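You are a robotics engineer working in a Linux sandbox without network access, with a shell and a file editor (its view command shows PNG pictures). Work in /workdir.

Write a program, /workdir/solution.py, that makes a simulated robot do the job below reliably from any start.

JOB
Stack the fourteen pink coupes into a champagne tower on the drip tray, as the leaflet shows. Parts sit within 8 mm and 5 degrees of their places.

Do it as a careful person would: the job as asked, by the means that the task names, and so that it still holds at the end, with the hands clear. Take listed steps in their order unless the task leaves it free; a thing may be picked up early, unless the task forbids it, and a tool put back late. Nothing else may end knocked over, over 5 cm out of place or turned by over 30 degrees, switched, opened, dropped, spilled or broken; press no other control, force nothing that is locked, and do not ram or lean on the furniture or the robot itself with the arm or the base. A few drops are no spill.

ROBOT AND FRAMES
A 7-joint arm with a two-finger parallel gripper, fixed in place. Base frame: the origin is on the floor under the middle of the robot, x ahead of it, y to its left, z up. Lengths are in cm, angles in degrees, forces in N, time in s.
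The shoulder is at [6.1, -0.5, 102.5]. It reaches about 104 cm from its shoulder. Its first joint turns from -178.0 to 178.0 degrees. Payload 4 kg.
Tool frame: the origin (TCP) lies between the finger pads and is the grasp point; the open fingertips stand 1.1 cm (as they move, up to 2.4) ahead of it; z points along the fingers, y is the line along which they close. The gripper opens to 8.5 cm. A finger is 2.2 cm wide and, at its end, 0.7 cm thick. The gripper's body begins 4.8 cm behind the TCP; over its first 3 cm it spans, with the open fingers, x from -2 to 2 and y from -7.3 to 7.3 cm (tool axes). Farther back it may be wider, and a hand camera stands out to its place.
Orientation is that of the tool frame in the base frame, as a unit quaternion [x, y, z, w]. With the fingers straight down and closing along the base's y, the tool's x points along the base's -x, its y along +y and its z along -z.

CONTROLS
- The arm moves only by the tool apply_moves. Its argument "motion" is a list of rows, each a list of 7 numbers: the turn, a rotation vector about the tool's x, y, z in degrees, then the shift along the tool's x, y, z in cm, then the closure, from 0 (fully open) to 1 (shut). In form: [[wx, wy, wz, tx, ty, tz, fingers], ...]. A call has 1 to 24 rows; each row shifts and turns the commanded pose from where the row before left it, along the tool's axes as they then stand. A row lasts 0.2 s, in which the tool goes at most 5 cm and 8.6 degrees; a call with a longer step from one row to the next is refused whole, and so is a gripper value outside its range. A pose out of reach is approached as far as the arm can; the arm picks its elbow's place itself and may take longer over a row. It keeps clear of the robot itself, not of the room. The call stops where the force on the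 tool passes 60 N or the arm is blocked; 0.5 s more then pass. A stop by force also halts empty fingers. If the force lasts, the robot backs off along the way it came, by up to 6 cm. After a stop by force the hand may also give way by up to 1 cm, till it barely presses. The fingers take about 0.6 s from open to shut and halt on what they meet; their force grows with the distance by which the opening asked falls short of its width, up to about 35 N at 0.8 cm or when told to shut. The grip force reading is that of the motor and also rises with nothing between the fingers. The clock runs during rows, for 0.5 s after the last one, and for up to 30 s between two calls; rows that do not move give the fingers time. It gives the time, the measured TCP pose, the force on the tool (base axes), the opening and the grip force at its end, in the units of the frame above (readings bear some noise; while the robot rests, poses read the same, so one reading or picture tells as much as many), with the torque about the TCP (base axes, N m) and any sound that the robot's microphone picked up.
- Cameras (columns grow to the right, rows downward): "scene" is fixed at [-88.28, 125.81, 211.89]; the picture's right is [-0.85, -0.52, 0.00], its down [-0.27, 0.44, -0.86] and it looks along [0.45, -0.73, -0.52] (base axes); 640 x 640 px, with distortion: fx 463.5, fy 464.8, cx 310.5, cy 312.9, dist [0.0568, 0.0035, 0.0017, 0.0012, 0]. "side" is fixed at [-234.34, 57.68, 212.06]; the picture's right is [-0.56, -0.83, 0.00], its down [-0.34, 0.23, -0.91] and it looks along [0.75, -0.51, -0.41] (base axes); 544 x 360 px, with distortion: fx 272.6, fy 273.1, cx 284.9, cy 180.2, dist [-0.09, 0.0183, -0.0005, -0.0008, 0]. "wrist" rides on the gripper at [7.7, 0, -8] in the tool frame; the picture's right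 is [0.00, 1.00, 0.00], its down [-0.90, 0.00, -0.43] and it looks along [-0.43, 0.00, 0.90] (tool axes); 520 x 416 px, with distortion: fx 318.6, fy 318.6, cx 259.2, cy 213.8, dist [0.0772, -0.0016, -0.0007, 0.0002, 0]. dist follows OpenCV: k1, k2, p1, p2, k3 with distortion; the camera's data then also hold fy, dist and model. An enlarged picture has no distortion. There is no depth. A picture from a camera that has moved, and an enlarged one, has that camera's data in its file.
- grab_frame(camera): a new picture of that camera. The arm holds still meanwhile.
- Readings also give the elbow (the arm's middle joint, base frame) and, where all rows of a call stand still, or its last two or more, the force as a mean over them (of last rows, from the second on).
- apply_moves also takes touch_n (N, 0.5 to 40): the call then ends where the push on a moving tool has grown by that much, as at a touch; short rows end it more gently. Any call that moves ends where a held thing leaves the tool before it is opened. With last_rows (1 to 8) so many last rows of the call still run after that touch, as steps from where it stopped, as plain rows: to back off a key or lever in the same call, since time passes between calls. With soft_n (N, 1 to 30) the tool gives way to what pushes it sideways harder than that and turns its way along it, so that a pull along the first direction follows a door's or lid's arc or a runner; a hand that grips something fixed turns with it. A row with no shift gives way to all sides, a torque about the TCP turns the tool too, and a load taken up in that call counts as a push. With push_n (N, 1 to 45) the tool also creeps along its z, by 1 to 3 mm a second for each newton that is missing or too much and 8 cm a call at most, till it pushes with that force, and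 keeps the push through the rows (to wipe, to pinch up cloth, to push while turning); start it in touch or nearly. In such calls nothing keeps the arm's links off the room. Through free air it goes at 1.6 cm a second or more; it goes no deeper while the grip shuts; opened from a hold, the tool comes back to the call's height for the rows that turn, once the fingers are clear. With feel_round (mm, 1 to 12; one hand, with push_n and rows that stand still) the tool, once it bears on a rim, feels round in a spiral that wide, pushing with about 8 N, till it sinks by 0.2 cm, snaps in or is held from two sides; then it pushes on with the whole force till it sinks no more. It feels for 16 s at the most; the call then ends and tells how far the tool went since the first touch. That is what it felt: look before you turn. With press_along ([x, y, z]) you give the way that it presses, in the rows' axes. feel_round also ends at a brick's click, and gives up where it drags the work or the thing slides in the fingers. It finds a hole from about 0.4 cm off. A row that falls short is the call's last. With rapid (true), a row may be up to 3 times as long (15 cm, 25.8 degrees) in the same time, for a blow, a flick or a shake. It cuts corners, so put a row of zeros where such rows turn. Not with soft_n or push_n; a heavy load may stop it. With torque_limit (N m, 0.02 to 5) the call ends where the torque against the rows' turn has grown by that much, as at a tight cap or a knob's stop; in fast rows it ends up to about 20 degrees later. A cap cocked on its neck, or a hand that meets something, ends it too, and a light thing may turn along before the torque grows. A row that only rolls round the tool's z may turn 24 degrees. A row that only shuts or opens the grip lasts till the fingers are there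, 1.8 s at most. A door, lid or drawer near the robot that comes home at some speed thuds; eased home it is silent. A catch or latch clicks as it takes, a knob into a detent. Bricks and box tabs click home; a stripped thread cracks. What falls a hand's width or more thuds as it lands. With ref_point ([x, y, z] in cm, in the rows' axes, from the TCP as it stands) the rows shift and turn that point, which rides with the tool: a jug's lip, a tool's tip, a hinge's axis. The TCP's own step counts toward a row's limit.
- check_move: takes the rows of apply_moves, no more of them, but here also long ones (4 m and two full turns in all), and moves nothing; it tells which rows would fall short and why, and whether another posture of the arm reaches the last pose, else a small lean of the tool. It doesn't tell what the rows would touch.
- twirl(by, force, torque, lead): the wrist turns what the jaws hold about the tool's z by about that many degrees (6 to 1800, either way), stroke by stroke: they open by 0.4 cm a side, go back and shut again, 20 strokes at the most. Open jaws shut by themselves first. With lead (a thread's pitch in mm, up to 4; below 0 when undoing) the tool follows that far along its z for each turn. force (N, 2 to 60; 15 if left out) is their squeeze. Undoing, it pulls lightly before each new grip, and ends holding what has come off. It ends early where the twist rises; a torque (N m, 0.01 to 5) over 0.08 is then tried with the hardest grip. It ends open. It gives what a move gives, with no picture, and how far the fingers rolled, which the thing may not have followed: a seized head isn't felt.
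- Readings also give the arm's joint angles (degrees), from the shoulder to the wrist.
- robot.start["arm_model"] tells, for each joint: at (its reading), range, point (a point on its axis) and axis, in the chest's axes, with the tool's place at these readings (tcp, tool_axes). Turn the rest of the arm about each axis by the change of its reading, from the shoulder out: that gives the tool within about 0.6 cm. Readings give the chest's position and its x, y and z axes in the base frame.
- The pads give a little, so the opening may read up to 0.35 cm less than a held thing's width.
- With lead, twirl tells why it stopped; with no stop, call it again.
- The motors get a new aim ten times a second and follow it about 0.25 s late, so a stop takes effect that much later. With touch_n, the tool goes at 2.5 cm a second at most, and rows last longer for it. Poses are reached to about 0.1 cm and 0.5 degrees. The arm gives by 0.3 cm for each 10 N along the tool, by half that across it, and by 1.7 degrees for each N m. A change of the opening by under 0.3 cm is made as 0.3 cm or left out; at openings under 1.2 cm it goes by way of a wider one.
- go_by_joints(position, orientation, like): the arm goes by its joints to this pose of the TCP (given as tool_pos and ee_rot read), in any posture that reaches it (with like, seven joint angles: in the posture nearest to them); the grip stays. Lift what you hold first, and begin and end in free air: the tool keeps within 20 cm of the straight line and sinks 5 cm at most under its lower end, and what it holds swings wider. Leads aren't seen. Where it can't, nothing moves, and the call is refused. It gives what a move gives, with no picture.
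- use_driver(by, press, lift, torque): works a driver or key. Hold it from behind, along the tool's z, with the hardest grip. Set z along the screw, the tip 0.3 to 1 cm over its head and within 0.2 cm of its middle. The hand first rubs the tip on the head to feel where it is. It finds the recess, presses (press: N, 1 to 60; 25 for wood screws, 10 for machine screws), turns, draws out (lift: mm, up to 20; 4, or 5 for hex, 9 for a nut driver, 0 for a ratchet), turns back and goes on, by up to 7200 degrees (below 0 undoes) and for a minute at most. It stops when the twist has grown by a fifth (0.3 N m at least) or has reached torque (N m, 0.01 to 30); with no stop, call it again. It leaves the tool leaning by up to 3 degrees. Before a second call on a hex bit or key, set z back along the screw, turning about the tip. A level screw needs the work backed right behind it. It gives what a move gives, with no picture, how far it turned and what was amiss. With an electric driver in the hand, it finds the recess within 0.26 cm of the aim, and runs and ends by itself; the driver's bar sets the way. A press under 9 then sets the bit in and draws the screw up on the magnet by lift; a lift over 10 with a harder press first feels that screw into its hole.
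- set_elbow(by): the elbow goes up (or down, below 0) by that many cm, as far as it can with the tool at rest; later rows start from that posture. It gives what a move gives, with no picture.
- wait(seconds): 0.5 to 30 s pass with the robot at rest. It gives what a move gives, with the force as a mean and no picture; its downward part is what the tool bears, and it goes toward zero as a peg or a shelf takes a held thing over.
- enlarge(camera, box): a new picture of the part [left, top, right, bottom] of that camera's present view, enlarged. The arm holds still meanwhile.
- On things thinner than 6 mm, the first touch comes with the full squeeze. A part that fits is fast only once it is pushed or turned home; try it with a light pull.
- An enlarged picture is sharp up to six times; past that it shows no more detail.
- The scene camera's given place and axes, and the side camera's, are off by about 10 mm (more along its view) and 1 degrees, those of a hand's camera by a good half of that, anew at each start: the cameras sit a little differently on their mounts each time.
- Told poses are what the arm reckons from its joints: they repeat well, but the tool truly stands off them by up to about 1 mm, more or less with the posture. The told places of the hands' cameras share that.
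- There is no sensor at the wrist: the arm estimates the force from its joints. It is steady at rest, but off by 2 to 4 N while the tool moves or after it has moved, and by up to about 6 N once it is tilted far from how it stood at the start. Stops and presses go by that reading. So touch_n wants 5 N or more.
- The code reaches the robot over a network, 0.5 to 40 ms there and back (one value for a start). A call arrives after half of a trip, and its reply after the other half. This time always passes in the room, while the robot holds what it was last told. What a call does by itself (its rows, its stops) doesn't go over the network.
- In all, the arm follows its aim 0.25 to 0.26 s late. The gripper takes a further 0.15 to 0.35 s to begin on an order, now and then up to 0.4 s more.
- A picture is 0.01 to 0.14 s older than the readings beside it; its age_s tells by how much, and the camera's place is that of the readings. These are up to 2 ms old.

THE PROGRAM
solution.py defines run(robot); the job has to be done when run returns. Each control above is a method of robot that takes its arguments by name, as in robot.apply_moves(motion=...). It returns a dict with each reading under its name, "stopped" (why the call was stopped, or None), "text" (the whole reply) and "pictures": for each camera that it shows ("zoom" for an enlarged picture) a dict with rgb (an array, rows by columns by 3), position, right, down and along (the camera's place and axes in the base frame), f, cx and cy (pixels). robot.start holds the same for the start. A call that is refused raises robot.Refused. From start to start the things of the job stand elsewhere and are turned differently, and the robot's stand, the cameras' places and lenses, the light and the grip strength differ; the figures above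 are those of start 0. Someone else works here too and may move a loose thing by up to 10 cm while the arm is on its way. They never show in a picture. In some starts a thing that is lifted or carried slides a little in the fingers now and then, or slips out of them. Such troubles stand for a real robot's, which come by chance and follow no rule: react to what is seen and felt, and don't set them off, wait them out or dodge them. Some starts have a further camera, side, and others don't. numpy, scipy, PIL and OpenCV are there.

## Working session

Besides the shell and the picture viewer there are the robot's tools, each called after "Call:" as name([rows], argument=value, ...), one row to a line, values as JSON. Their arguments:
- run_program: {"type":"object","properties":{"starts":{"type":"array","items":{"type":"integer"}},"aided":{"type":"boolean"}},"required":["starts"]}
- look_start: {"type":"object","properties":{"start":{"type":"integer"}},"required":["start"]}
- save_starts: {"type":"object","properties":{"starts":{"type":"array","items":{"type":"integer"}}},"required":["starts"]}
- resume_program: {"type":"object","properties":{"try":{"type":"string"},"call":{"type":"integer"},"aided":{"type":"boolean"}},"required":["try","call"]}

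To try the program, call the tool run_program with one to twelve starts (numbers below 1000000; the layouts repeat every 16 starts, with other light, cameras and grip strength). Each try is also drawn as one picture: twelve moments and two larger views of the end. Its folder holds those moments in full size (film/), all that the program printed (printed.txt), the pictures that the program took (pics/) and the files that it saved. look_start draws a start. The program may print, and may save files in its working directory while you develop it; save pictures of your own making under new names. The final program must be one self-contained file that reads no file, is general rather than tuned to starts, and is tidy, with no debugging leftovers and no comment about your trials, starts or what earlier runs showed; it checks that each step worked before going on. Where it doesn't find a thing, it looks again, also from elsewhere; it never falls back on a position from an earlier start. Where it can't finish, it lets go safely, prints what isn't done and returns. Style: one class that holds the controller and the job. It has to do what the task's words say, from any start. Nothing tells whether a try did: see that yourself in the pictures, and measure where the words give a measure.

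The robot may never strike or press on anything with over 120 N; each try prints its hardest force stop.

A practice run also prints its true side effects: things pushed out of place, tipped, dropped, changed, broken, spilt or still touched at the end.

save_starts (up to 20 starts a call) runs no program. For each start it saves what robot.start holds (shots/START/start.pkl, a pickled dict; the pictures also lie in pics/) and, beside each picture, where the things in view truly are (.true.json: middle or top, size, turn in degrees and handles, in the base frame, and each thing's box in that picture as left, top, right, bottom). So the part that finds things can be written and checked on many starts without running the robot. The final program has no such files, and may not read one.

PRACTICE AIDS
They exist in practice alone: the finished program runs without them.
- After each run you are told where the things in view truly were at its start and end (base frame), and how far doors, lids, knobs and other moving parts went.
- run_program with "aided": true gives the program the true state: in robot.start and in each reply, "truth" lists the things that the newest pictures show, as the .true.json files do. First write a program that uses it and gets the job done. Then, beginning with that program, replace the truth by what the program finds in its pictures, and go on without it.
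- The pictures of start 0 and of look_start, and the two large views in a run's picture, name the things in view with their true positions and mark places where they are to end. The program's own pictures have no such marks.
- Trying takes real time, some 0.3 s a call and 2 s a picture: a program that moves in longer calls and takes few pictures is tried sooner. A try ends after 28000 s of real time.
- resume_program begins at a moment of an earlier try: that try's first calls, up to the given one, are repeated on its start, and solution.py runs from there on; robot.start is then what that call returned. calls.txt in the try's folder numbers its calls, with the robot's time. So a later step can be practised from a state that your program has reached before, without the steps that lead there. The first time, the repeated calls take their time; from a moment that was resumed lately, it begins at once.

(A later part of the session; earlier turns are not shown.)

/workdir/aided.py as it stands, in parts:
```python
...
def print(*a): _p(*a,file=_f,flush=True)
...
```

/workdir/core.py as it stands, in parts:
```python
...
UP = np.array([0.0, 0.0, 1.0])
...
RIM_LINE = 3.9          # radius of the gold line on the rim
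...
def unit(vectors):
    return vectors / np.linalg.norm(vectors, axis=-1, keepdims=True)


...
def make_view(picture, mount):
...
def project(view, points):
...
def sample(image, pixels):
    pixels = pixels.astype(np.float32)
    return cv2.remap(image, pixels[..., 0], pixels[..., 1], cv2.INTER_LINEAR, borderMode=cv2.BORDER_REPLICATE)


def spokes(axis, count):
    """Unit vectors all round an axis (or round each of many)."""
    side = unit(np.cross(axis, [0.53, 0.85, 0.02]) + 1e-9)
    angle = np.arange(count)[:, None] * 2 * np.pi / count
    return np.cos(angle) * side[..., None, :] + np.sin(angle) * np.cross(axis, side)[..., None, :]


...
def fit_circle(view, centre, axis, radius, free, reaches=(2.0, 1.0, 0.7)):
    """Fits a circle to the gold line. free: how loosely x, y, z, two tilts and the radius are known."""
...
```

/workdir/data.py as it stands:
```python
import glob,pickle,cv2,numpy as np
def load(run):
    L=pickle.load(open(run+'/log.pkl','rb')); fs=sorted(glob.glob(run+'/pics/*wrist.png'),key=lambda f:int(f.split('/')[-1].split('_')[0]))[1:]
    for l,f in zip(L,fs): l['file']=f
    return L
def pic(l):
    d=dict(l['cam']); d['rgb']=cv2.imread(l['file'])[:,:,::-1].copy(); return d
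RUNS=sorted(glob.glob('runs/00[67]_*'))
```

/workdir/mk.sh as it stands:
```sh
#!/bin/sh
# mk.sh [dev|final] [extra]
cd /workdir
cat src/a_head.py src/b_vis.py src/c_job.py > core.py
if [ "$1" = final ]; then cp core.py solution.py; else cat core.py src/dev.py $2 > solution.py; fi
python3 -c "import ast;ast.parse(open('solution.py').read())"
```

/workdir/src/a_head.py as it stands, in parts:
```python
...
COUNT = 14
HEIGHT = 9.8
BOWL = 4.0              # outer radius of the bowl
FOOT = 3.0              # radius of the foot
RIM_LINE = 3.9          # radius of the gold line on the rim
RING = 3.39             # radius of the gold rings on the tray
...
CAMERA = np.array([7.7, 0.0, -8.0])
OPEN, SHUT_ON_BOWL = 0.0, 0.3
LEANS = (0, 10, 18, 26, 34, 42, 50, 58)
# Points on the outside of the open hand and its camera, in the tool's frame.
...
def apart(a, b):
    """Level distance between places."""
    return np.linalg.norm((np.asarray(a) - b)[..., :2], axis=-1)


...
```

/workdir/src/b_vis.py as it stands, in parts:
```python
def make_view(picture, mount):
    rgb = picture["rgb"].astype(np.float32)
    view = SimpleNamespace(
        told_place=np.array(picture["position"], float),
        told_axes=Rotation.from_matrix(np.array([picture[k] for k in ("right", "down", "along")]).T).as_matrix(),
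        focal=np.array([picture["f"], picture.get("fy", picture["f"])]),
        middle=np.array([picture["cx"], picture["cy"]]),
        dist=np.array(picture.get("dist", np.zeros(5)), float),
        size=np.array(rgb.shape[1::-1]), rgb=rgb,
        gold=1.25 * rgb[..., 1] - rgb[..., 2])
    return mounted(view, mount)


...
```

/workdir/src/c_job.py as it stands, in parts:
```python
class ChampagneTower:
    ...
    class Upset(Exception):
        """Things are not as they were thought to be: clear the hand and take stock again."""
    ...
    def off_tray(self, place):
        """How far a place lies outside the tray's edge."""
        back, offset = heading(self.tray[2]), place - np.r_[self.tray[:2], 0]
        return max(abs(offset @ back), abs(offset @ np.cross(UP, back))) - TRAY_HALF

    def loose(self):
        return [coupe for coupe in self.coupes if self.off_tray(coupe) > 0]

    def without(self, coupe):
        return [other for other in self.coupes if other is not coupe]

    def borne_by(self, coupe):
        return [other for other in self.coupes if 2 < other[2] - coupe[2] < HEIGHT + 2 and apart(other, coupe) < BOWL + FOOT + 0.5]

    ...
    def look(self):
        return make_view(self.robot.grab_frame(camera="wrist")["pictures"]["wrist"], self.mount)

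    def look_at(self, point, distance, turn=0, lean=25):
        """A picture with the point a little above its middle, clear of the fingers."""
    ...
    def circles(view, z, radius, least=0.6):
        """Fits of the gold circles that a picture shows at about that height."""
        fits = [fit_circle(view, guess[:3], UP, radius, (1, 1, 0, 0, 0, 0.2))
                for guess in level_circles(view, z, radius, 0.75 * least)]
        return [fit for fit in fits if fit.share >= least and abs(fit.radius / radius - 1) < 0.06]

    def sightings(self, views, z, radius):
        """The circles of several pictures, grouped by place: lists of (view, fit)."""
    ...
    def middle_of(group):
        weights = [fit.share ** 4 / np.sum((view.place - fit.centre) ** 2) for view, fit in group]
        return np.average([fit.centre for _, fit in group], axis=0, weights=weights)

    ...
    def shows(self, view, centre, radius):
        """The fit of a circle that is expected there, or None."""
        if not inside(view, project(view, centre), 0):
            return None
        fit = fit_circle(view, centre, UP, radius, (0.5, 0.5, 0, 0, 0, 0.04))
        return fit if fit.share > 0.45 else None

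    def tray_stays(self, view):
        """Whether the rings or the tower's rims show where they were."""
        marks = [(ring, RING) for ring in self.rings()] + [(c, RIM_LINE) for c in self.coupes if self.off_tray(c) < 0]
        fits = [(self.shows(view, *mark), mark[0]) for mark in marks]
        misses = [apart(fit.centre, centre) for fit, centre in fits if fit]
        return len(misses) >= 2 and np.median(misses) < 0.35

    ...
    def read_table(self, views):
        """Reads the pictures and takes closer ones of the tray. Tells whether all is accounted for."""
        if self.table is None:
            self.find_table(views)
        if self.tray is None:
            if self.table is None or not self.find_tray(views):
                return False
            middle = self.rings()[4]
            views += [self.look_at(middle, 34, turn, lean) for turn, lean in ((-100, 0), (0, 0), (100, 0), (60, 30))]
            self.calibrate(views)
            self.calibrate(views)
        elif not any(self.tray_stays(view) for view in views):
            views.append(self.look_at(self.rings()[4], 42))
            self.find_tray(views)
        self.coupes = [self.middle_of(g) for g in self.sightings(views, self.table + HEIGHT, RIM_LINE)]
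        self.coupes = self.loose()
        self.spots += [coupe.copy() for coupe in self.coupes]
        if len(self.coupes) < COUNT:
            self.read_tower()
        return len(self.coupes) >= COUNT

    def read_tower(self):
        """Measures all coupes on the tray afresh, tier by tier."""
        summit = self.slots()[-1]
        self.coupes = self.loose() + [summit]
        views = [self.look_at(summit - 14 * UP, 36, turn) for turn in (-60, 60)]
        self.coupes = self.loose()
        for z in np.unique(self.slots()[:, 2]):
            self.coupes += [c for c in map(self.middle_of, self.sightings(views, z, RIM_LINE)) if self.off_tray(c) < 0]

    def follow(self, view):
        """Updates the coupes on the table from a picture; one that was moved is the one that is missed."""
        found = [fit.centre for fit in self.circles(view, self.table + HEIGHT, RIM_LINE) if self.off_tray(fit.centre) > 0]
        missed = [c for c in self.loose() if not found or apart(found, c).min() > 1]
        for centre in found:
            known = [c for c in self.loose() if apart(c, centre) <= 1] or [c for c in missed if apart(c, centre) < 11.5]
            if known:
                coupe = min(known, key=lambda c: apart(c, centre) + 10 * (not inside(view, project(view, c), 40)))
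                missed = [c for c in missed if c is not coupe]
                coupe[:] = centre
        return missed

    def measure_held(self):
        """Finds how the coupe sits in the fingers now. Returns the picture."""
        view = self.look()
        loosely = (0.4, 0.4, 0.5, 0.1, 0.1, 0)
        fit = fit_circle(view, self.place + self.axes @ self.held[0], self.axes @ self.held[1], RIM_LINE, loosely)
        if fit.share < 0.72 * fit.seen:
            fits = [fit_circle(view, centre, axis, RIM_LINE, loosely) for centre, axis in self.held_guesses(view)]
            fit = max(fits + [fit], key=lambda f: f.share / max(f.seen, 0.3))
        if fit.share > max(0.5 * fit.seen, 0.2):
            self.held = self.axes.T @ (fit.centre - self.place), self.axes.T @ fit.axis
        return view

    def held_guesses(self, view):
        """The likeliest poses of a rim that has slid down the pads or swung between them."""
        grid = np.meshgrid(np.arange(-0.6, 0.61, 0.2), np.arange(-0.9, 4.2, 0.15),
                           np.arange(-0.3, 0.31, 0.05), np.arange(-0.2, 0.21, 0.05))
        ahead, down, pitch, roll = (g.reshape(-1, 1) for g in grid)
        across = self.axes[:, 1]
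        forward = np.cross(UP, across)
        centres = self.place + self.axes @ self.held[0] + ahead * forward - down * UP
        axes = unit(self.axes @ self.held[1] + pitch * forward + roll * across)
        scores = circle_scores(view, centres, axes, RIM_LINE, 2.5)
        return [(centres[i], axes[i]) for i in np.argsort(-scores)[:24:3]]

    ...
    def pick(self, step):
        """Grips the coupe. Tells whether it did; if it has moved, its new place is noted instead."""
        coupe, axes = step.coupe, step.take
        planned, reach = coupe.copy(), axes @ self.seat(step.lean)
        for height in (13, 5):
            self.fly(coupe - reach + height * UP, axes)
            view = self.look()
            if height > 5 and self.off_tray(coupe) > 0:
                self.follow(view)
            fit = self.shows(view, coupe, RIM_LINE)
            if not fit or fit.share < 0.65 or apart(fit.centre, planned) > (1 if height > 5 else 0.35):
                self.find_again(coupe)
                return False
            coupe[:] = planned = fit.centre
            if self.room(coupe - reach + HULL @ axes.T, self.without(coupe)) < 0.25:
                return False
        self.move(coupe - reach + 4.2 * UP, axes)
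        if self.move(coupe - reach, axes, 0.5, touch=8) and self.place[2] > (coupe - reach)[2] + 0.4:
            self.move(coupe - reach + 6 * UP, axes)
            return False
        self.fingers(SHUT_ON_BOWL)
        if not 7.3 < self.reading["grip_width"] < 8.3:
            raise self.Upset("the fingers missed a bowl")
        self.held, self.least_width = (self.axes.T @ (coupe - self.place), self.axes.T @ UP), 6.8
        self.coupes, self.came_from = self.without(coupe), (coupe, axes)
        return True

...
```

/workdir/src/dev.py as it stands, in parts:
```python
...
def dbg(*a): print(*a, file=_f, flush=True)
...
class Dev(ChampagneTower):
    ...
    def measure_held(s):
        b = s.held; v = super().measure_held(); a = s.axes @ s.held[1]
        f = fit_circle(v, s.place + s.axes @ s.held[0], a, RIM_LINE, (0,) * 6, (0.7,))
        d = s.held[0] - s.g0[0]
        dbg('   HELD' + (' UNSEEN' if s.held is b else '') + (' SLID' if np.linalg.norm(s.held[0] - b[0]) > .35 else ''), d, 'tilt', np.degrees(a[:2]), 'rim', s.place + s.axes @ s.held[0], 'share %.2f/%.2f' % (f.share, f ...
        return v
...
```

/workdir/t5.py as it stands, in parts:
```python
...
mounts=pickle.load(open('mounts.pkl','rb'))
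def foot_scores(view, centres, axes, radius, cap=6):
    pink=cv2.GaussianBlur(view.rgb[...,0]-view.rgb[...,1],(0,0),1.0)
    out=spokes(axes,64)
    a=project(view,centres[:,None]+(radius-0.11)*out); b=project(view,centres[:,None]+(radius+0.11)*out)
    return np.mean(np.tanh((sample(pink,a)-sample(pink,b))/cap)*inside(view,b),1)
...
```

```bash
cd /workdir && cat > t6.py <<'E'
from t5 import *
import time
def fit_coupe(view, centre, axis):
    sides=spokes(axis,4)[:2]; sc=[]
    for span,n in ((0.16,21),(0.03,13),(0.012,9)):
        rim=fit_circle(view,centre,axis,RIM_LINE,(0.4,0.4,0.5,0,0,0))
        centre=rim.centre
        t=np.linspace(-span,span,n)
        axes=unit(axis+np.stack(np.meshgrid(t,t),-1).reshape(-1,2)@sides)
        s=foot_scores(view,centre-9.7*axes,axes,3.22)
        far=np.linalg.norm(axes-axes[s.argmax()],axis=1)>0.05
        sc+=[s.max()]+([s[far].max()] if span>.1 else [])
        axis=axes[s.argmax()]
    return rim,axis,sc
if __name__=='__main__':
  for r in RUNS:
    print(r); L=load(r)
    for tag in ('grasped','lifted','hover','near'):
        E=[]
        for l in L:
            if l['tag']!=tag: continue
            t=min([t for t in l['truth'] if 'coupe' in t['name']],key=lambda t:np.linalg.norm(np.array(t['centre'])+[0,0,4.9]-l['p']))
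            if t['tilt']>10: continue
            c=np.array(t['centre'])+[0,0,4.9]; v=make_view(pic(l),mounts[r])
            t0=time.time(); f,a,sc=fit_coupe(v,c+[.1,-.1,0],UP)
            y=l['R'][:,1]; x=np.cross(y,-UP); B=np.array([x,y,UP])
            E.append([*(B@(f.centre-4.9*a-t['centre'])),np.degrees(np.arccos(a[2]))-t['tilt'],*np.degrees(B@a)[:2],sc[0],sc[1],sc[-1]])
        E=np.array(E)
        print('  %8s'%tag,np.median(E,0)[:6],'max',np.abs(E-np.median(E,0)).max(0)[:4],'score',np.sort(E[:,-1])[[0,1,2,7]],'2nd',E[:,7].max().round(2), 'margin',(E[:,6]-E[:,7]).min().round(2))
  print(time.time()-t0)
E
python3 t6.py
```

```text
runs/006_start0
   grasped [-0.05 -0.03  0.21  0.29  0.12  0.17] max [0.07 0.11 0.06 0.29] score [0.77 0.78 0.8  0.84] 2nd 0.5 margin 0.35
    lifted [-0.06 -0.03  0.19  0.06  0.07  0.13] max [0.07 0.12 0.13 0.77] score [0.8  0.81 0.82 0.86] 2nd 0.48 margin 0.33
     hover [-0.08 -0.02  0.16  0.09  0.09  0.12] max [0.11 0.06 0.12 0.39] score [0.4  0.5  0.63 0.82] 2nd 0.44 margin 0.09
      near [-0.12 -0.03  0.17  0.31  0.24  0.11] max [0.09 0.08 0.08 0.79] score [0.45 0.48 0.56 0.7 ] 2nd 0.69 margin 0.1
runs/006_start6
   grasped [ 0.07  0.01  0.17  0.17  0.03 -0.14] max [0.08 0.12 0.13 0.32] score [0.68 0.82 0.84 0.87] 2nd 0.52 margin 0.2
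    lifted [ 0.06  0.02  0.14  0.31  0.12 -0.25] max [0.08 0.1  0.2  0.77] score [0.66 0.8  0.86 0.89] 2nd 0.49 margin 0.21
     hover [ 0.06  0.01  0.14  0.24  0.12 -0.13] max [0.05 0.1  0.17 0.72] score [0.61 0.65 0.67 0.86] 2nd 0.43 margin 0.24
      near [ 0.08  0.02  0.17  0.32  0.18 -0.19] max [0.12 0.11 0.21 0.94] score [0.59 0.62 0.65 0.72] 2nd 0.61 margin 0.18
runs/007_start1
   grasped [ 0.03  0.12  0.13  0.29  0.17 -0.01] max [0.1  0.15 0.13 0.29] score [0.63 0.65 0.68 0.81] 2nd 0.48 margin 0.28
    lifted [ 0.01  0.1   0.06  0.22  0.22 -0.03] max [0.08 0.15 0.21 0.88] score [0.66 0.68 0.77 0.86] 2nd 0.51 margin 0.26
     hover [0.04 0.1  0.09 0.16 0.22 0.02] max [0.15 0.11 0.21 0.7 ] score [0.38 0.53 0.62 0.82] 2nd 0.39 margin 0.14
      near [0.01 0.1  0.1  0.55 0.4  0.05] max [0.13 0.11 0.2  0.86] score [0.44 0.52 0.54 0.74] 2nd 0.66 margin 0.03
runs/007_start12
   grasped [-0.   -0.03  0.22  0.31  0.13 -0.06] max [0.11 0.08 0.1  0.31] score [0.52 0.55 0.67 0.76] 2nd 0.5 margin 0.12
    lifted [ 0.01 -0.02  0.22  0.3   0.16 -0.08] max [0.1  0.09 0.1  1.01] score [0.59 0.65 0.66 0.83] 2nd 0.43 margin 0.29
     hover [-0.06 -0.05  0.21  0.33  0.11  0.22] max [0.69 0.63 0.27 6.24] score [0.26 0.28 0.35 0.73] 2nd 0.44 margin 0.0
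      near [ 0.12 -0.07  0.23  2.93 -0.93  0.2 ] max [0.44 0.8  0.62 6.08] score [0.17 0.19 0.24 0.57] 2nd 0.65 margin 0.0
runs/007_start14
   grasped [0.01 0.13 0.04 0.23 0.16 0.19] max [0.15 0.05 0.09 0.31] score [0.77 0.77 0.82 0.87] 2nd 0.52 margin 0.34
    lifted [-0.01  0.13  0.03  0.26  0.01  0.2 ] max [0.1  0.06 0.22 0.81] score [0.79 0.82 0.85 0.89] 2nd 0.44 margin 0.37
     hover [ 0.01  0.15 -0.02  0.31  0.13  0.06] max [0.16 0.06 0.18 0.89] score [0.57 0.62 0.7  0.82] 2nd 0.46 margin 0.25
      near [0.05 0.11 0.02 0.46 0.18 0.22] max [0.27 0.05 0.14 2.51] score [0.59 0.59 0.62 0.77] 2nd 0.7 margin 0.04
runs/007_start2
   grasped [ 0.04  0.13  0.25  0.22 -0.02  0.14] max [0.14 0.07 0.07 0.35] score [0.71 0.78 0.79 0.84] 2nd 0.45 margin 0.3
    lifted [-0.01  0.17  0.23  0.18 -0.13  0.03] max [0.13 0.1  0.07 0.69] score [0.7  0.74 0.74 0.84] 2nd 0.42 margin 0.32
     hover [0.04 0.12 0.25 0.3  0.02 0.01] max [0.59 0.07 0.12 3.05] score [0.27 0.29 0.57 0.76] 2nd 0.42 margin 0.01
      near [ 0.07  0.11  0.2   0.21 -0.01 -0.01] max [0.59 0.28 0.32 4.75] score [0.27 0.33 0.34 0.65] 2nd 0.6 margin 0.02
runs/007_start7
   grasped [ 0.09 -0.02 -0.    0.29  0.26 -0.12] max [0.12 0.08 0.05 0.34] score [0.65 0.71 0.72 0.79] 2nd 0.46 margin 0.27
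    lifted [ 0.07 -0.01 -0.03  0.17  0.15 -0.08] max [0.1  0.07 0.1  0.53] score [0.68 0.71 0.77 0.82] 2nd 0.43 margin 0.29
     hover [ 0.05 -0.03 -0.02  0.46  0.28 -0.02] max [0.32 0.29 0.17 4.26] score [0.29 0.33 0.5  0.72] 2nd 0.47 margin 0.06
      near [ 0.05 -0.07 -0.01  0.64  0.49  0.06] max [0.43 0.31 0.33 4.43] score [0.24 0.27 0.32 0.57] 2nd 0.62 margin 0.01
runs/007_start9
   grasped [ 0.04 -0.15 -0.03  0.56  0.43 -0.08] max [0.15 0.13 0.1  0.85] score [0.54 0.8  0.82 0.83] 2nd 0.48 margin 0.11
    lifted [ 0.02 -0.18 -0.04  0.54  0.53  0.04] max [0.12 0.1  0.09 1.14] score [0.76 0.78 0.8  0.84] 2nd 0.55 margin 0.31
     hover [-0.1  -0.17 -0.05  0.54  0.53 -0.07] max [0.22 0.1  0.1  1.25] score [0.53 0.62 0.63 0.81] 2nd 0.45 margin 0.15
      near [-0.09 -0.12 -0.04  0.72  0.7   0.01] max [0.44 0.12 0.08 2.89] score [0.51 0.6  0.63 0.8 ] 2nd 0.81 margin 0.0
0.04103350639343262
```

```bash
cd /workdir && cat > t7.py <<'E'
from t5 import *
D=[]
for r in RUNS:
    L=load(r); last=None
    for l in L:
        if l['tag'] not in ('hover','near'): continue
        t=min([t for t in l['truth'] if 'coupe' in t['name']],key=lambda t:np.linalg.norm(np.array(t['centre'])+[0,0,4.9]-l['p']))
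        if t['tilt']>0: continue
        c=np.array(t['centre'])+[0,0,4.9]; v=make_view(pic(l),mounts[r])
        c=fit_circle(v,c,UP,RIM_LINE,(0.4,0.4,0.5,0,0,0)).centre
        D.append((v,c))
t=np.linspace(-.12,.12,25); axes=unit(UP+np.c_[np.stack(np.meshgrid(t,t),-1).reshape(-1,2),np.zeros(625)])
tilt=np.degrees(np.arccos(axes[:,2])); out=spokes(axes,64)
def run(k,cap,d1,d2,sig,log=False):
    R=[]
    for v,c in D:
        rgb=np.log(v.rgb+10)*150 if log else v.rgb
        pink=cv2.GaussianBlur((rgb@np.array([1,-1-k,k],np.float32)),(0,0),sig)
        f=lambda d: sample(pink,project(v,(c-9.7*axes)[:,None]+(3.22+d)*out))
        s=f(-d1)-f(d1)
        if d2: s=np.minimum(s,f(-d2)-f(d2))
        s=np.tanh(s/cap).mean(1)
        R.append([s[tilt<1.3].max(),s[tilt>2.2].max()])
    R=np.array(R); m=R[:,0]-R[:,1]
    print(k,cap,d1,d2,sig,log,'wrong',(m<0).sum(),'of',len(R),'margin pct',np.percentile(m,[0,2,10,50]),'true pct',np.percentile(R[:,0],[0,2,10,50]),'wrongs',np.sort(R[m<0,1])[-4:])
for a in [(0,6,.11,0,1),(.35,6,.11,0,1),(.6,6,.11,0,1),(1,6,.11,0,1),(.35,3,.11,0,1),(.35,3,.07,0,.7),(.35,6,.11,.35,1),(.35,3,.08,.3,.8),(.6,3,.08,0,.8),(.35,3,.08,0,.8,True)]: run(*a)
E
python3 t7.py
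```

```text
0 6 0.11 0 1 False wrong 14 of 162 margin pct [-0.22 -0.12  0.01  0.27] true pct [0.19 0.24 0.47 0.71] wrongs [0.65 0.69 0.85 0.88]
0.35 6 0.11 0 1 False wrong 6 of 162 margin pct [-0.12 -0.02  0.07  0.29] true pct [0.21 0.24 0.44 0.71] wrongs [0.3  0.33 0.58 0.67]
0.6 6 0.11 0 1 False wrong 5 of 162 margin pct [-0.13 -0.04  0.06  0.29] true pct [0.19 0.23 0.39 0.68] wrongs [0.3  0.32 0.34 0.66]
1 6 0.11 0 1 False wrong 10 of 162 margin pct [-0.15 -0.07  0.02  0.29] true pct [0.09 0.19 0.33 0.65] wrongs [0.35 0.36 0.47 0.64]
0.35 3 0.11 0 1 False wrong 7 of 162 margin pct [-0.17 -0.08  0.06  0.28] true pct [0.24 0.33 0.57 0.81] wrongs [0.56 0.66 0.69 0.78]
0.35 3 0.07 0 0.7 False wrong 6 of 162 margin pct [-0.08 -0.03  0.09  0.31] true pct [0.27 0.29 0.53 0.76] wrongs [0.36 0.47 0.7  0.86]
0.35 6 0.11 0.35 1 False wrong 13 of 162 margin pct [-0.23 -0.1   0.05  0.28] true pct [-0.01  0.04  0.28  0.63] wrongs [0.22 0.28 0.47 0.6 ]
0.35 3 0.08 0.3 0.8 False wrong 10 of 162 margin pct [-0.26 -0.13  0.04  0.32] true pct [-0.03  0.06  0.34  0.69] wrongs [0.24 0.39 0.54 0.63]
0.6 3 0.08 0 0.8 False wrong 5 of 162 margin pct [-0.11 -0.04  0.09  0.32] true pct [0.24 0.28 0.47 0.75] wrongs [0.34 0.37 0.37 0.69]
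0.35 3 0.08 0 0.8 True wrong 16 of 162 margin pct [-0.25 -0.14  0.    0.26] true pct [0.12 0.16 0.31 0.69] wrongs [0.41 0.46 0.65 0.83]
```

```bash
cd /workdir && python3 - <<'E'
s=open('src/a_head.py').read()
s=s.replace("FOOT = 3.0              # radius of the foot\n","FOOT = 3.22             # radius of the foot\n")
s=s.replace("OPEN, SHUT_ON_BOWL = 0.0, 0.3\n","OPEN, SHUT_ON_BOWL = 0.0, 0.3\n")
open('src/a_head.py','w').write(s)

s=open('src/b_vis.py').read()
s=s.replace("""        size=np.array(rgb.shape[1::-1]), rgb=rgb,
        gold=1.25 * rgb[..., 1] - rgb[..., 2])""","""        size=np.array(rgb.shape[1::-1]), rgb=rgb,
        gold=rgb @ np.float32([0, 1.25, -1]),
        pink=cv2.GaussianBlur(rgb @ np.float32([1, -1.5, 0.5]), (0, 0), 0.8))""")
s=s.rstrip('\n')+'''


def fit_foot(view, centre, axis, span, bias=0.0):
    """The coupe's axis, within span of the given one, whose foot best fits a pink disc; and that fit (0..1)."""
    ticks = np.linspace(-span, span, 25)
    tilts = np.stack(np.meshgrid(ticks, ticks), -1).reshape(-1, 2)
    axes = unit(axis + tilts @ spokes(axis, 4)[:2])
    feet, out = (centre - (HEIGHT - 0.1) * axes)[:, None], spokes(axes, 64)
    within, beyond = (sample(view.pink, project(view, feet + (FOOT + edge) * out)) for edge in (-0.08, 0.08))
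    scores = np.tanh((within - beyond) / 3).mean(1)
    best = np.argmax(scores - bias * np.minimum(np.linalg.norm(tilts, axis=1) / 0.05, 1))
    return axes[best], scores[best]


'''
open('src/b_vis.py','w').write(s)

s=open('src/c_job.py').read()
a=s.index("    def measure_held(self):"); b=s.index("    def held_guesses")
s=s[:a]+'''    def measure_held(self):
        """Finds how the coupe sits in the fingers now: the rim gives its place, the foot its tilt."""
        view = self.look()
        centre, axis = self.place + self.axes @ self.held[0], self.axes @ self.held[1]
        shifting, swinging = (0.4, 0.4, 0.5, 0, 0, 0), (0.4, 0.4, 0.5, 0.07, 0.07, 0)
        fit = fit_circle(view, centre, axis, RIM_LINE, shifting)
        if fit.share < 0.72 * fit.seen or np.linalg.norm(fit.centre - centre) > 0.35:
            starts = [(centre, axis)] + (self.held_guesses(view) if fit.share < 0.72 * fit.seen else [])
            fit = max((fit_circle(view, *start, RIM_LINE, swinging) for start in starts),
                      key=lambda f: f.share / max(f.seen, 0.3))
        if fit.share > max(0.5 * fit.seen, 0.2):
            for span, bias in ((0.14, 0.2), (0.03, 0), (0.015, 0)):
                axis, score = fit_foot(view, fit.centre, fit.axis, span, bias)
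                if score < 0.5:
                    break
                fit = fit_circle(view, fit.centre, axis, RIM_LINE, shifting)
            self.held = self.axes.T @ (fit.centre - self.place), self.axes.T @ fit.axis
        return view

'''+s[b:]
s=s.replace('''        fit = fit_circle(view, centre, UP, radius, (0.5, 0.5, 0, 0, 0, 0.04))
        return fit if fit.share > 0.45 else None
''','''        fit = fit_circle(view, centre, UP, radius, (0.5, 0.5, 0, 0, 0, 0.04))
        return fit if fit.share > 0.45 else None

    def rim_near(self, view, centre):
        """The middle of the clearly seen rim at or near that place, or None."""
        fit = self.shows(view, centre, RIM_LINE)
        fits = [fit] if fit and fit.share > 0.65 else self.circles(view, centre[2], RIM_LINE)
        return next((fit.centre for fit in fits if apart(fit.centre, centre) < 3), None)
''')
a=s.index("    def read_tower(self):"); b=s.index("    def follow")
s=s[:a]+'''    def read_tower(self):
        """Measures all coupes on the tray afresh. One that is hidden under those it bears counts as it was."""
        slots, before = self.slots(), self.coupes
        self.coupes = self.loose() + [slots[-1]]
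        views = [self.look_at(slots[-1] - 14 * UP, 36, turn) for turn in (-80, 0, 80)]
        self.coupes = self.loose()
        for z in np.unique(slots[:, 2])[::-1]:
            self.coupes += [c for c in map(self.middle_of, self.sightings(views, z, RIM_LINE)) if self.off_tray(c) < 0]
            for slot in slots[slots[:, 2] == z]:
                if self.borne_by(slot) and np.linalg.norm(self.coupes - slot, axis=1).min() > BOWL:
                    self.coupes.append(next((c for c in before if np.linalg.norm(c - slot) < 1), slot))

'''+s[b:]
s=s.replace('''        fit = self.shows(view, coupe, RIM_LINE)
        if not fit or fit.share < 0.6:
            raise self.Upset("a coupe does not stand where it was set")
        for other in self.coupes:
            fit = self.shows(view, other, RIM_LINE) if abs(other[2] - coupe[2]) < 1 and apart(other, coupe) < 13 else None
            if fit and fit.share > 0.6 and (other is coupe or apart(fit.centre, other) > 0.3):
                other[:] = fit.centre
''','''        centre = self.rim_near(view, coupe)
        if centre is None:
            raise self.Upset("a coupe does not stand where it was set")
        coupe[:] = centre
        for other in self.without(coupe):
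            fit = self.shows(view, other, RIM_LINE) if abs(other[2] - coupe[2]) < 1 and apart(other, coupe) < 13 else None
            if fit and fit.share > 0.6 and apart(fit.centre, other) > 0.3:
                other[:] = fit.centre
''')
s=s.replace("apart(other, coupe) < BOWL + FOOT + 0.5]","apart(other, coupe) < BOWL + FOOT]")
s=s.replace("            self.coupes = [self.middle_of(g) for g in self.sightings(views, self.table + HEIGHT, RIM_LINE)]","XX")
s=s.replace('''        self.coupes = [self.middle_of(g) for g in self.sightings(views, self.table + HEIGHT, RIM_LINE)]
        self.coupes = self.loose()
        self.spots += [coupe.copy() for coupe in self.coupes]
        if len(self.coupes) < COUNT:
            self.read_tower()
''','''        loose = [c for c in map(self.middle_of, self.sightings(views, self.table + HEIGHT, RIM_LINE)) if self.off_tray(c) > 0]
        self.spots += [coupe.copy() for coupe in loose]
        self.coupes = loose + [coupe for coupe in self.coupes if self.off_tray(coupe) <= 0]
        if len(self.coupes) != COUNT or len(loose) < COUNT:
            self.read_tower()
''')
open('src/c_job.py','w').write(s)
s=open('src/dev.py').read()
s=s.replace("'share %.2f/%.2f' % (f.share, f.seen))","'share %.2f/%.2f foot %.2f' % (f.share, f.seen, fit_foot(v, f.centre, a, .005)[1]))")
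open('src/dev.py','w').write(s)
E
./mk.sh dev
cat > ev.py <<'E'
"""ev.py: paste-free summary of the newest runs from dbg.txt"""
import sys,glob,re,numpy as np
for run in sorted(glob.glob('runs/%03d_*'%int(sys.argv[1]))):
    T=open(run+'/dbg.txt').read().split('\n')
    P=[np.array(re.findall(r'-?\d+\.\d*',l),float) for l in T if 'PLACED' in l]
    print(run,'steps',sum('=== step' in l for l in T),'placed max %.2f'%max([np.hypot(*p[:2]) for p in P]+[0]),'leans',[int(l.split('lean')[1].split()[0]) for l in T if '=== step' in l], [l for l in T if l.startswith('cpu')])
    for l in T:
        if any(k in l for k in ('SLID','UNSEEN','NOPICK','FINDAGAIN','UPSET','TOWER','left the','STOCK False','LYING')) or ('sound' in l): print('    ',l[:230])
E
```

```text
(no output)
```

Call:
run_program(starts=[3,9,4,5,10,11])

```text
start 3: the program ran to its end; ended at 547 s after 323 calls; force stops 0; side effects: none; picture: runs/011_start3/film.png
truly, at the start (base frame, cm): drip tray middle [44.4, 20.9, 74.8], turned -45.0 degrees; champagne coupe middle [23.4, 28.8, 78.9], turned -131.0 degrees; champagne coupe middle [30.6, 40.3, 78.9], turned 125.0 degrees; champagne coupe middle [52.4, 50.7, 78.9], turned 96.0 degrees; champagne coupe middle [14.7, 59.6, 78.9], turned -85.0 degrees; champagne coupe middle [21.0, 47.5, 78.9], turned 129.0 degrees; champagne coupe middle [43.2, 67.8, 78.9], turned 56.0 degrees; champagne coupe middle [7.5, 44.3, 78.9], turned 145.0 degrees; champagne coupe middle [54.0, 0.8, 78.9], turned 135.0 degrees; champagne coupe middle [62.7, 10.4, 78.9], turned 132.0 degrees; champagne coupe middle [68.6, 26.9, 78.9], turned 125.0 degrees; champagne coupe middle [60.4, -10.5, 78.9], turned -7.0 degrees; champagne coupe middle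 [72.2, 3.0, 78.9], turned 117.0 degrees; champagne coupe middle [81.5, 12.7, 78.9], turned -32.0 degrees; champagne coupe middle [84.4, -9.3, 78.9], turned 8.0 degrees
truly, at the end (base frame, cm): drip tray middle [44.4, 20.9, 74.8], turned -45.0 degrees; champagne coupe middle [44.4, 20.9, 99.0], turned 179.0 degrees; champagne coupe middle [38.5, 21.0, 89.2], turned 100.0 degrees; champagne coupe middle [38.5, 27.0, 79.4], turned 88.0 degrees; champagne coupe middle [32.6, 21.1, 79.4], turned -128.0 degrees; champagne coupe middle [44.5, 26.9, 89.2], turned 86.0 degrees; champagne coupe middle [50.3, 27.0, 79.4], turned -29.0 degrees; champagne coupe middle [44.4, 14.9, 89.2], turned 58.0 degrees; champagne coupe middle [50.4, 20.9, 89.2], turned 115.0 degrees; champagne coupe middle [38.4, 15.0, 79.4], turned 126.0 degrees; champagne coupe middle [44.4, 20.9, 79.4], turned -169.0 degrees; champagne coupe middle [44.4, 9.0, 79.4], turned 2.0 degrees; champagne coupe middle [50.3, 14.9, 79.4], turned 113.0 degrees; champagne coupe middle [56.3, 20.8, 79.4], turned -64.0 degrees; champagne coupe middle [44.5, 32.7, 79.4], turned 55.0 degrees
The tower of fourteen coupes stands.

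start 9: the program ran to its end; ended at 621 s after 357 calls; force stops 0; side effects: none; picture: runs/011_start9/film.png
truly, at the start (base frame, cm): drip tray middle [39.8, 31.4, 74.8], turned -48.0 degrees; champagne coupe middle [15.0, 40.7, 78.9], turned 129.0 degrees; champagne coupe middle [24.3, 48.1, 78.9], turned 102.0 degrees; champagne coupe middle [33.4, 59.3, 78.9], turned -25.0 degrees; champagne coupe middle [6.0, 46.1, 78.9], turned 132.0 degrees; champagne coupe middle [14.9, 56.2, 78.9], turned 139.0 degrees; champagne coupe middle [20.6, 66.9, 78.9], turned 76.0 degrees; champagne coupe middle [-2.2, 60.7, 78.9], turned -58.0 degrees; champagne coupe middle [49.1, 9.2, 78.9], turned 137.0 degrees; champagne coupe middle [81.2, 21.4, 78.9], turned 129.0 degrees; champagne coupe middle [79.4, 7.5, 78.9], turned -45.0 degrees; champagne coupe middle [53.8, 0.1, 78.9], turned 136.0 degrees; champagne coupe middle [65.3, 6.3, 78.9], turned 123.0 degrees; champagne coupe middle [67.0, 24.5, 78.9], turned 166.0 degrees; champagne coupe middle [60.4, -8.7, 78.9], turned 137.0 degrees
truly, at the end (base frame, cm): drip tray middle [39.8, 31.4, 74.8], turned -48.0 degrees; champagne coupe middle [39.8, 31.4, 99.0], turned 94.0 degrees; champagne coupe middle [40.0, 37.4, 89.2], turned 80.0 degrees; champagne coupe middle [39.8, 31.5, 79.4], turned -93.0 degrees; champagne coupe middle [33.9, 31.7, 89.2], turned 81.0 degrees; champagne coupe middle [33.5, 25.8, 79.4], turned 146.0 degrees; champagne coupe middle [51.7, 30.9, 79.4], turned -27.0 degrees; champagne coupe middle [45.5, 25.2, 79.4], turned -158.0 degrees; champagne coupe middle [39.6, 25.5, 89.2], turned 126.0 degrees; champagne coupe middle [40.4, 43.1, 79.4], turned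 165.0 degrees; champagne coupe middle [46.0, 36.9, 79.4], turned 58.0 degrees; champagne coupe middle [45.7, 31.1, 89.2], turned 129.0 degrees; champagne coupe middle [28.0, 31.9, 79.4], turned 172.0 degrees; champagne coupe middle [34.0, 37.5, 79.4], turned -164.0 degrees; champagne coupe middle [39.1, 19.5, 79.4], turned 141.0 degrees
The tower of fourteen coupes stands.

start 4: the program ran to its end; ended at 544 s after 315 calls; force stops 0; side effects: none; picture: runs/011_start4/film.png
truly, at the start (base frame, cm): drip tray middle [38.5, 31.5, 74.8], turned -45.0 degrees; champagne coupe middle [14.9, 40.7, 78.9], turned -40.0 degrees; champagne coupe middle [23.8, 45.8, 78.9], turned 138.0 degrees; champagne coupe middle [31.8, 54.8, 78.9], turned 142.0 degrees; champagne coupe middle [-3.7, 54.8, 78.9], turned 42.0 degrees; champagne coupe middle [16.2, 54.2, 78.9], turned 54.0 degrees; champagne coupe middle [28.6, 70.7, 78.9], turned 69.0 degrees; champagne coupe middle [4.4, 67.1, 78.9], turned -88.0 degrees; champagne coupe middle [46.3, 7.1, 78.9], turned -26.0 degrees; champagne coupe middle [55.7, 16.3, 78.9], turned 151.0 degrees; champagne coupe middle [68.9, 26.3, 78.9], turned -122.0 degrees; champagne coupe middle [54.6, -1.3, 78.9], turned 137.0 degrees; champagne coupe middle [62.0, 5.2, 78.9], turned 135.0 degrees; champagne coupe middle [77.3, 9.9, 78.9], turned -41.0 degrees; champagne coupe middle [64.5, -11.0, 78.9], turned -122.0 degrees
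truly, at the end (base frame, cm): drip tray middle [38.5, 31.5, 74.8], turned -45.0 degrees; champagne coupe middle [38.6, 25.7, 89.2], turned -119.0 degrees; champagne coupe middle [44.6, 31.3, 89.2], turned 48.0 degrees; champagne coupe middle [38.6, 31.4, 79.4], turned 76.0 degrees; champagne coupe middle [32.7, 25.5, 79.4], turned -60.0 degrees; champagne coupe middle [38.6, 19.6, 79.4], turned -25.0 degrees; champagne coupe middle [38.5, 43.2, 79.4], turned 50.0 degrees; champagne coupe middle [32.6, 37.3, 79.4], turned -125.0 degrees; champagne coupe middle [38.6, 31.5, 99.0], turned 8.0 degrees; champagne coupe middle [38.5, 37.5, 89.2], turned -178.0 degrees; champagne coupe middle [50.5, 31.5, 79.4], turned -168.0 degrees; champagne coupe middle [32.6, 31.6, 89.2], turned -173.0 degrees; champagne coupe middle [26.6, 31.4, 79.4], turned -172.0 degrees; champagne coupe middle [44.5, 37.4, 79.4], turned 56.0 degrees; champagne coupe middle [44.4, 25.5, 79.4], turned -113.0 degrees
The tower of fourteen coupes stands.

start 5: the program ran to its end; ended at 569 s after 331 calls; force stops 0; side effects: none; picture: runs/011_start5/film.png
truly, at the start (base frame, cm): drip tray middle [45.6, 31.5, 74.8], turned -45.0 degrees; champagne coupe middle [21.0, 40.1, 78.9], turned 135.0 degrees; champagne coupe middle [18.1, 67.5, 78.9], turned -140.0 degrees; champagne coupe middle [34.8, 51.5, 78.9], turned 17.0 degrees; champagne coupe middle [14.4, 48.5, 78.9], turned 132.0 degrees; champagne coupe middle [28.2, 61.5, 78.9], turned 134.0 degrees; champagne coupe middle [36.4, 69.8, 78.9], turned -54.0 degrees; champagne coupe middle [6.9, 60.0, 78.9], turned -65.0 degrees; champagne coupe middle [52.9, 8.0, 78.9], turned -53.0 degrees; champagne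 coupe middle [63.8, 19.8, 78.9], turned 150.0 degrees; champagne coupe middle [77.4, 26.3, 78.9], turned 135.0 degrees; champagne coupe middle [60.7, 0.7, 78.9], turned 133.0 degrees; champagne coupe middle [71.2, 8.5, 78.9], turned 143.0 degrees; champagne coupe middle [83.2, 13.4, 78.9], turned 61.0 degrees; champagne coupe middle [72.5, -11.1, 78.9], turned -75.0 degrees
truly, at the end (base frame, cm): drip tray middle [45.6, 31.5, 74.8], turned -45.0 degrees; champagne coupe middle [45.7, 31.5, 99.0], turned 105.0 degrees; champagne coupe middle [39.8, 37.4, 79.4], turned 173.0 degrees; champagne coupe middle [45.7, 37.5, 89.2], turned -1.0 degrees; champagne coupe middle [39.7, 31.5, 89.2], turned 94.0 degrees; champagne coupe middle [33.9, 31.6, 79.4], turned 112.0 degrees; champagne coupe middle [51.6, 37.5, 79.4], turned -147.0 degrees; champagne coupe middle [45.7, 19.7, 79.4], turned -153.0 degrees; champagne coupe middle [45.8, 25.6, 89.2], turned -64.0 degrees; champagne coupe middle [39.8, 25.6, 79.4], turned 129.0 degrees; champagne coupe middle [57.4, 31.6, 79.4], turned 84.0 degrees; champagne coupe middle [51.7, 31.4, 89.2], turned 113.0 degrees; champagne coupe middle [51.7, 25.5, 79.4], turned 134.0 degrees; champagne coupe middle [45.6, 43.3, 79.4], turned 97.0 degrees; champagne coupe middle [45.7, 31.4, 79.4], turned 22.0 degrees
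The tower of fourteen coupes stands.

start 10: the program ran to its end; ended at 730 s after 426 calls; force stops 0; side effects: none; picture: runs/011_start10/film.png
truly, at the start (base frame, cm): drip tray middle [44.3, 24.1, 74.8], turned -46.0 degrees; champagne coupe middle [26.7, 52.6, 78.9], turned 158.0 degrees; champagne coupe middle [29.9, 39.7, 78.9], turned 127.0 degrees; champagne coupe middle [48.9, 49.5, 78.9], turned 154.0 degrees; champagne coupe middle [12.9, 42.0, 78.9], turned 121.0 degrees; champagne coupe middle [21.9, 67.9, 78.9], turned -19.0 degrees; champagne coupe middle [48.0, 66.5, 78.9], turned -86.0 degrees; champagne coupe middle [7.2, 55.2, 78.9], turned -137.0 degrees; champagne coupe middle [51.9, -0.9, 78.9], turned 137.0 degrees; champagne coupe middle [68.7, 13.1, 78.9], turned 45.0 degrees; champagne coupe middle [72.4, 25.5, 78.9], turned 123.0 degrees; champagne coupe middle [64.6, -11.7, 78.9], turned -53.0 degrees; champagne coupe middle [74.8, -4.3, 78.9], turned -123.0 degrees; champagne coupe middle [83.1, 10.7, 78.9], turned -119.0 degrees; champagne coupe middle [79.9, -17.4, 78.9], turned -42.0 degrees
truly, at the end (base frame, cm): drip tray middle [44.3, 24.1, 74.8], turned -46.0 degrees; champagne coupe middle [44.4, 30.1, 89.2], turned 128.0 degrees; champagne coupe middle [38.5, 24.4, 89.2], turned 105.0 degrees; champagne coupe middle [44.4, 24.2, 79.4], turned 105.0 degrees; champagne coupe middle [44.4, 24.1, 99.0], turned 71.0 degrees; champagne coupe middle [50.1, 18.0, 79.4], turned -9.0 degrees; champagne coupe middle [44.4, 35.9, 79.4], turned -97.0 degrees; champagne coupe middle [50.3, 24.1, 89.2], turned 114.0 degrees; champagne coupe middle [44.2, 18.2, 89.2], turned 138.0 degrees; champagne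 coupe middle [38.4, 18.2, 79.4], turned 33.0 degrees; champagne coupe middle [38.4, 30.1, 79.4], turned 148.0 degrees; champagne coupe middle [44.3, 12.2, 79.4], turned -44.0 degrees; champagne coupe middle [32.4, 24.2, 79.4], turned -76.0 degrees; champagne coupe middle [50.2, 30.0, 79.4], turned -152.0 degrees; champagne coupe middle [56.1, 24.1, 79.4], turned -46.0 degrees
Taking stock again: a coupe slipped out of the fingers.
Taking stock again: a coupe slipped out of the fingers.
The tower of fourteen coupes stands.

start 11: the program ran to its end; ended at 979 s after 550 calls; force stops 0; side effects: none; picture: runs/011_start11/film.png
truly, at the start (base frame, cm): drip tray middle [45.7, 22.7, 74.8], turned -43.0 degrees; champagne coupe middle [22.0, 31.2, 78.9], turned 153.0 degrees; champagne coupe middle [30.8, 39.7, 78.9], turned 120.0 degrees; champagne coupe middle [53.3, 44.8, 78.9], turned 44.0 degrees; champagne coupe middle [13.3, 48.3, 78.9], turned -49.0 degrees; champagne coupe middle [42.1, 54.3, 78.9], turned 47.0 degrees; champagne coupe middle [0.7, 56.6, 78.9], turned -74.0 degrees; champagne coupe middle [27.1, 60.3, 78.9], turned -54.0 degrees; champagne coupe middle [52.5, -0.7, 78.9], turned 32.0 degrees; champagne coupe middle [60.8, 7.7, 78.9], turned 130.0 degrees; champagne coupe middle [72.9, 14.1, 78.9], turned 145.0 degrees; champagne coupe middle [62.1, -8.2, 78.9], turned 134.0 degrees; champagne coupe middle [71.2, -1.3, 78.9], turned 123.0 degrees; champagne coupe middle [85.8, 11.1, 78.9], turned 42.0 degrees; champagne coupe middle [85.7, -5.7, 78.9], turned 58.0 degrees
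truly, at the end (base frame, cm): drip tray middle [45.7, 22.7, 74.8], turned -43.0 degrees; champagne coupe middle [21.3, 31.6, 78.9], turned 155.0 degrees; champagne coupe middle [39.8, 22.6, 89.2], turned 96.0 degrees; champagne coupe middle [51.8, 17.1, 79.4], turned 1.0 degrees; champagne coupe middle [51.6, 22.9, 89.2], turned -148.0 degrees; champagne coupe middle [39.5, 28.5, 79.4], turned 31.0 degrees; champagne coupe middle [40.0, 16.7, 79.4], turned -168.0 degrees; champagne coupe middle [33.8, 22.5, 79.4], turned -86.0 degrees; champagne coupe middle [45.9, 16.9, 89.2], turned 36.0 degrees; champagne coupe middle [45.5, 28.8, 89.2], turned 159.0 degrees; champagne coupe middle [57.5, 23.0, 79.4], turned 113.0 degrees; champagne coupe middle [46.1, 11.0, 79.4], turned 142.0 degrees; champagne coupe middle [45.6, 22.7, 79.4], turned 126.0 degrees; champagne coupe middle [45.1, 34.6, 79.4], turned 76.0 degrees; champagne coupe middle [51.3, 28.9, 79.4], turned 40.0 degrees
Taking stock again: a coupe slipped out of the fingers.
Taking stock again: the arm fell short of a pose.
Taking stock again: the arm fell short of a pose.
Taking stock again: the arm fell short of a pose.
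Taking stock again: the arm fell short of a pose.
Taking stock again: the arm fell short of a pose.
Taking stock again: the arm fell short of a pose.
Taking stock again: the arm fell short of a pose.
Not done.
```

```bash
cd /workdir && python3 ev.py 11 | cut -c1-250
```

```text
runs/011_start10 steps 18 placed max 0.29 leans [26, 42, 26, 18, 18, 10, 10, 0, 0, 10, 10, 0, 0, 0, 0, 0, 0, 0] ['cpu 26.506011492']
     FINDAGAIN [47.92 66.55 83.84]
     NOPICK [56.94 70.36 83.84]
           #86 apply t 160.5 [80.13, -17.49, 89.85] q [ -3  59  33  44 -33  65  13] F [-1.7, -0.7, 2.4] w 5.91 0.1 stopped in row 8: the held thing left the tool; the commande 
     UPSET a coupe slipped out of the fingers
     TOWER [(0, 0.07), (1, 0.01)]
        HELD SLID [-0.31 -0.1   1.67] tilt [ 0.77 -2.03] rim [72.41 25.69 96.43] share 0.52/0.72 foot 0.89
           #182 apply t 318.0 [48.89, 49.57, 92.09] q [ 61  57  39  44 -32  87  13] F [0.4, 0.5, 1.6] w 5.91 0.2 stopped in row 10: the held thing left the tool; the command 
     UPSET a coupe slipped out of the fingers
     TOWER [(3, 0.04), (0, 0.04), (2, 0.11), (1, 0.03)]
     TOWER [(13, 0.22), (12, 0.03), (9, 0.11), (11, 0.3), (10, 0.14), (6, 0.06), (8, 0.18), (0, 0.06), (2, 0.09), (1, 0.03), (3, 0.04), (4, 0.18), (5, 0.06), (7, 0.12)]
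runs/011_start11 steps 23 placed max 0.15 leans [26, 26, 10, 0, 0, 0, 0, 0, 0, 0, 0, 0, 0, 0, 0, 0, 0, 0, 0, 0, 0, 0, 0] ['cpu 35.653584304']
        HELD SLID [ 0.04 -0.04  1.29] tilt [ 0.87 -0.57] rim [53.33 44.85 96.84] share 0.62/0.72 foot 0.83
        HELD SLID [0.09 0.03 3.01] tilt [ 1.04 -0.55] rim [ 22.11  31.24 104.96] share 0.76/1.00 foot 0.93
           #338 apply t 575.6 [22.02, 31.17, 92.17] q [ 69  15   8 115  -3  51   4] F [0.9, 0.1, -0.2] w 5.92 0.0 stopped in row 11: the held thing left the tool; the command 
     UPSET a coupe slipped out of the fingers
     TOWER [(9, 0.16), (10, 0.04), (11, 0.12), (12, 0.11), (0, 0.17), (8, 0.11), (6, 0.14), (2, 0.08), (1, 0.14), (3, 0.03), (4, 0.04), (5, 0.13), (7, 0.11)]
     UPSET the arm fell short of a pose
     TOWER [(10, 0.05), (9, 0.15), (11, 0.12), (12, 0.12), (6, 0.14), (0, 0.16), (8, 0.12), (2, 0.08), (1, 0.14), (3, 0.03), (4, 0.04), (5, 0.13), (7, 0.11)]
     UPSET the arm fell short of a pose
     TOWER [(10, 0.04), (9, 0.17), (11, 0.13), (12, 0.12), (0, 0.16), (6, 0.15), (8, 0.12), (1, 0.14), (2, 0.08), (3, 0.03), (4, 0.04), (5, 0.13), (7, 0.11)]
     UPSET the arm fell short of a pose
     TOWER [(9, 0.15), (10, 0.05), (11, 0.14), (12, 0.13), (0, 0.15), (8, 0.12), (6, 0.14), (1, 0.14), (2, 0.08), (3, 0.03), (4, 0.04), (5, 0.13), (7, 0.11)]
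     UPSET the arm fell short of a pose
     TOWER [(10, 0.04), (9, 0.16), (11, 0.13), (12, 0.12), (0, 0.16), (6, 0.15), (8, 0.13), (2, 0.09), (1, 0.14), (3, 0.03), (4, 0.04), (5, 0.13), (7, 0.11)]
     UPSET the arm fell short of a pose
     TOWER [(9, 0.15), (10, 0.05), (11, 0.13), (12, 0.12), (6, 0.13), (8, 0.12), (0, 0.15), (1, 0.14), (2, 0.09), (3, 0.03), (4, 0.04), (5, 0.13), (7, 0.11)]
     UPSET the arm fell short of a pose
     TOWER [(9, 0.15), (10, 0.05), (11, 0.14), (12, 0.13), (0, 0.14), (6, 0.14), (8, 0.13), (1, 0.14), (2, 0.09), (3, 0.03), (4, 0.04), (5, 0.13), (7, 0.11)]
     UPSET the arm fell short of a pose
runs/011_start3 steps 14 placed max 0.19 leans [26, 26, 18, 10, 10, 0, 0, 0, 0, 0, 0, 0, 0, 0] ['cpu 21.91731632']
     TOWER [(13, 0.05), (11, 0.02), (12, 0.11), (9, 0.11), (10, 0.07), (6, 0.07), (0, 0.16), (8, 0.07), (3, 0.12), (5, 0.03), (2, 0.02), (1, 0.19), (4, 0.02), (7, 0.05)]
runs/011_start4 steps 14 placed max 0.16 leans [18, 10, 10, 10, 0, 0, 0, 0, 0, 0, 0, 0, 0, 0] ['cpu 22.015009594']
        HELD SLID [-0.08  0.1   0.44] tilt [ 0.11 -0.23] rim [ 4.54 67.14 97.57] share 0.56/0.67 foot 0.94
     TOWER [(13, 0.09), (11, 0.1), (12, 0.13), (10, 0.15), (9, 0.05), (6, 0.06), (0, 0.09), (8, 0.02), (7, 0.1), (2, 0.02), (1, 0.01), (3, 0.04), (4, 0.12), (5, 0.06)]
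runs/011_start5 steps 15 placed max 0.25 leans [26, 18, 18, 18, 10, 10, 0, 0, 0, 0, 0, 0, 0, 0, 0] ['cpu 22.270890184']
     FINDAGAIN [77.56 26.24 83.85]
     NOPICK [72.88 34.65 83.85]
     TOWER [(13, 0.13), (11, 0.04), (9, 0.09), (10, 0.23), (12, 0.16), (6, 0.22), (0, 0.04), (8, 0.13), (2, 0.19), (5, 0.1), (1, 0.11), (3, 0.07), (4, 0.1), (7, 0.16)]
runs/011_start9 steps 17 placed max 0.19 leans [26, 18, 10, 0, 10, 0, 0, 0, 0, 0, 0, 0, 0, 0, 0, 0, 0] ['cpu 23.035581689']
     FINDAGAIN [66.89 24.57 83.83]
     NOPICK [73.29 26.66 83.83]
        HELD SLID [-0.01 -0.11  0.73] tilt [-0.21  0.51] rim [  5.75  46.12 107.13] share 0.41/0.52 foot 0.74
        HELD SLID [-0.02 -0.04  1.06] tilt [ 2.11 -1.83] rim [ 48.91   9.22 106.81] share 0.54/0.55 foot 0.75
        HELD SLID [-0.03 -0.    1.35] tilt [0.66 0.02] rim [ 48.96   9.24 106.53] share 0.54/0.59 foot 0.68
     TOWER [(13, 0.08), (11, 0.03), (10, 0.04), (9, 0.07), (12, 0.12), (8, 0.07), (0, 0.17), (6, 0.13), (2, 0.07), (5, 0.08), (1, 0.1), (3, 0.14), (4, 0.13), (7, 0.06)]
```

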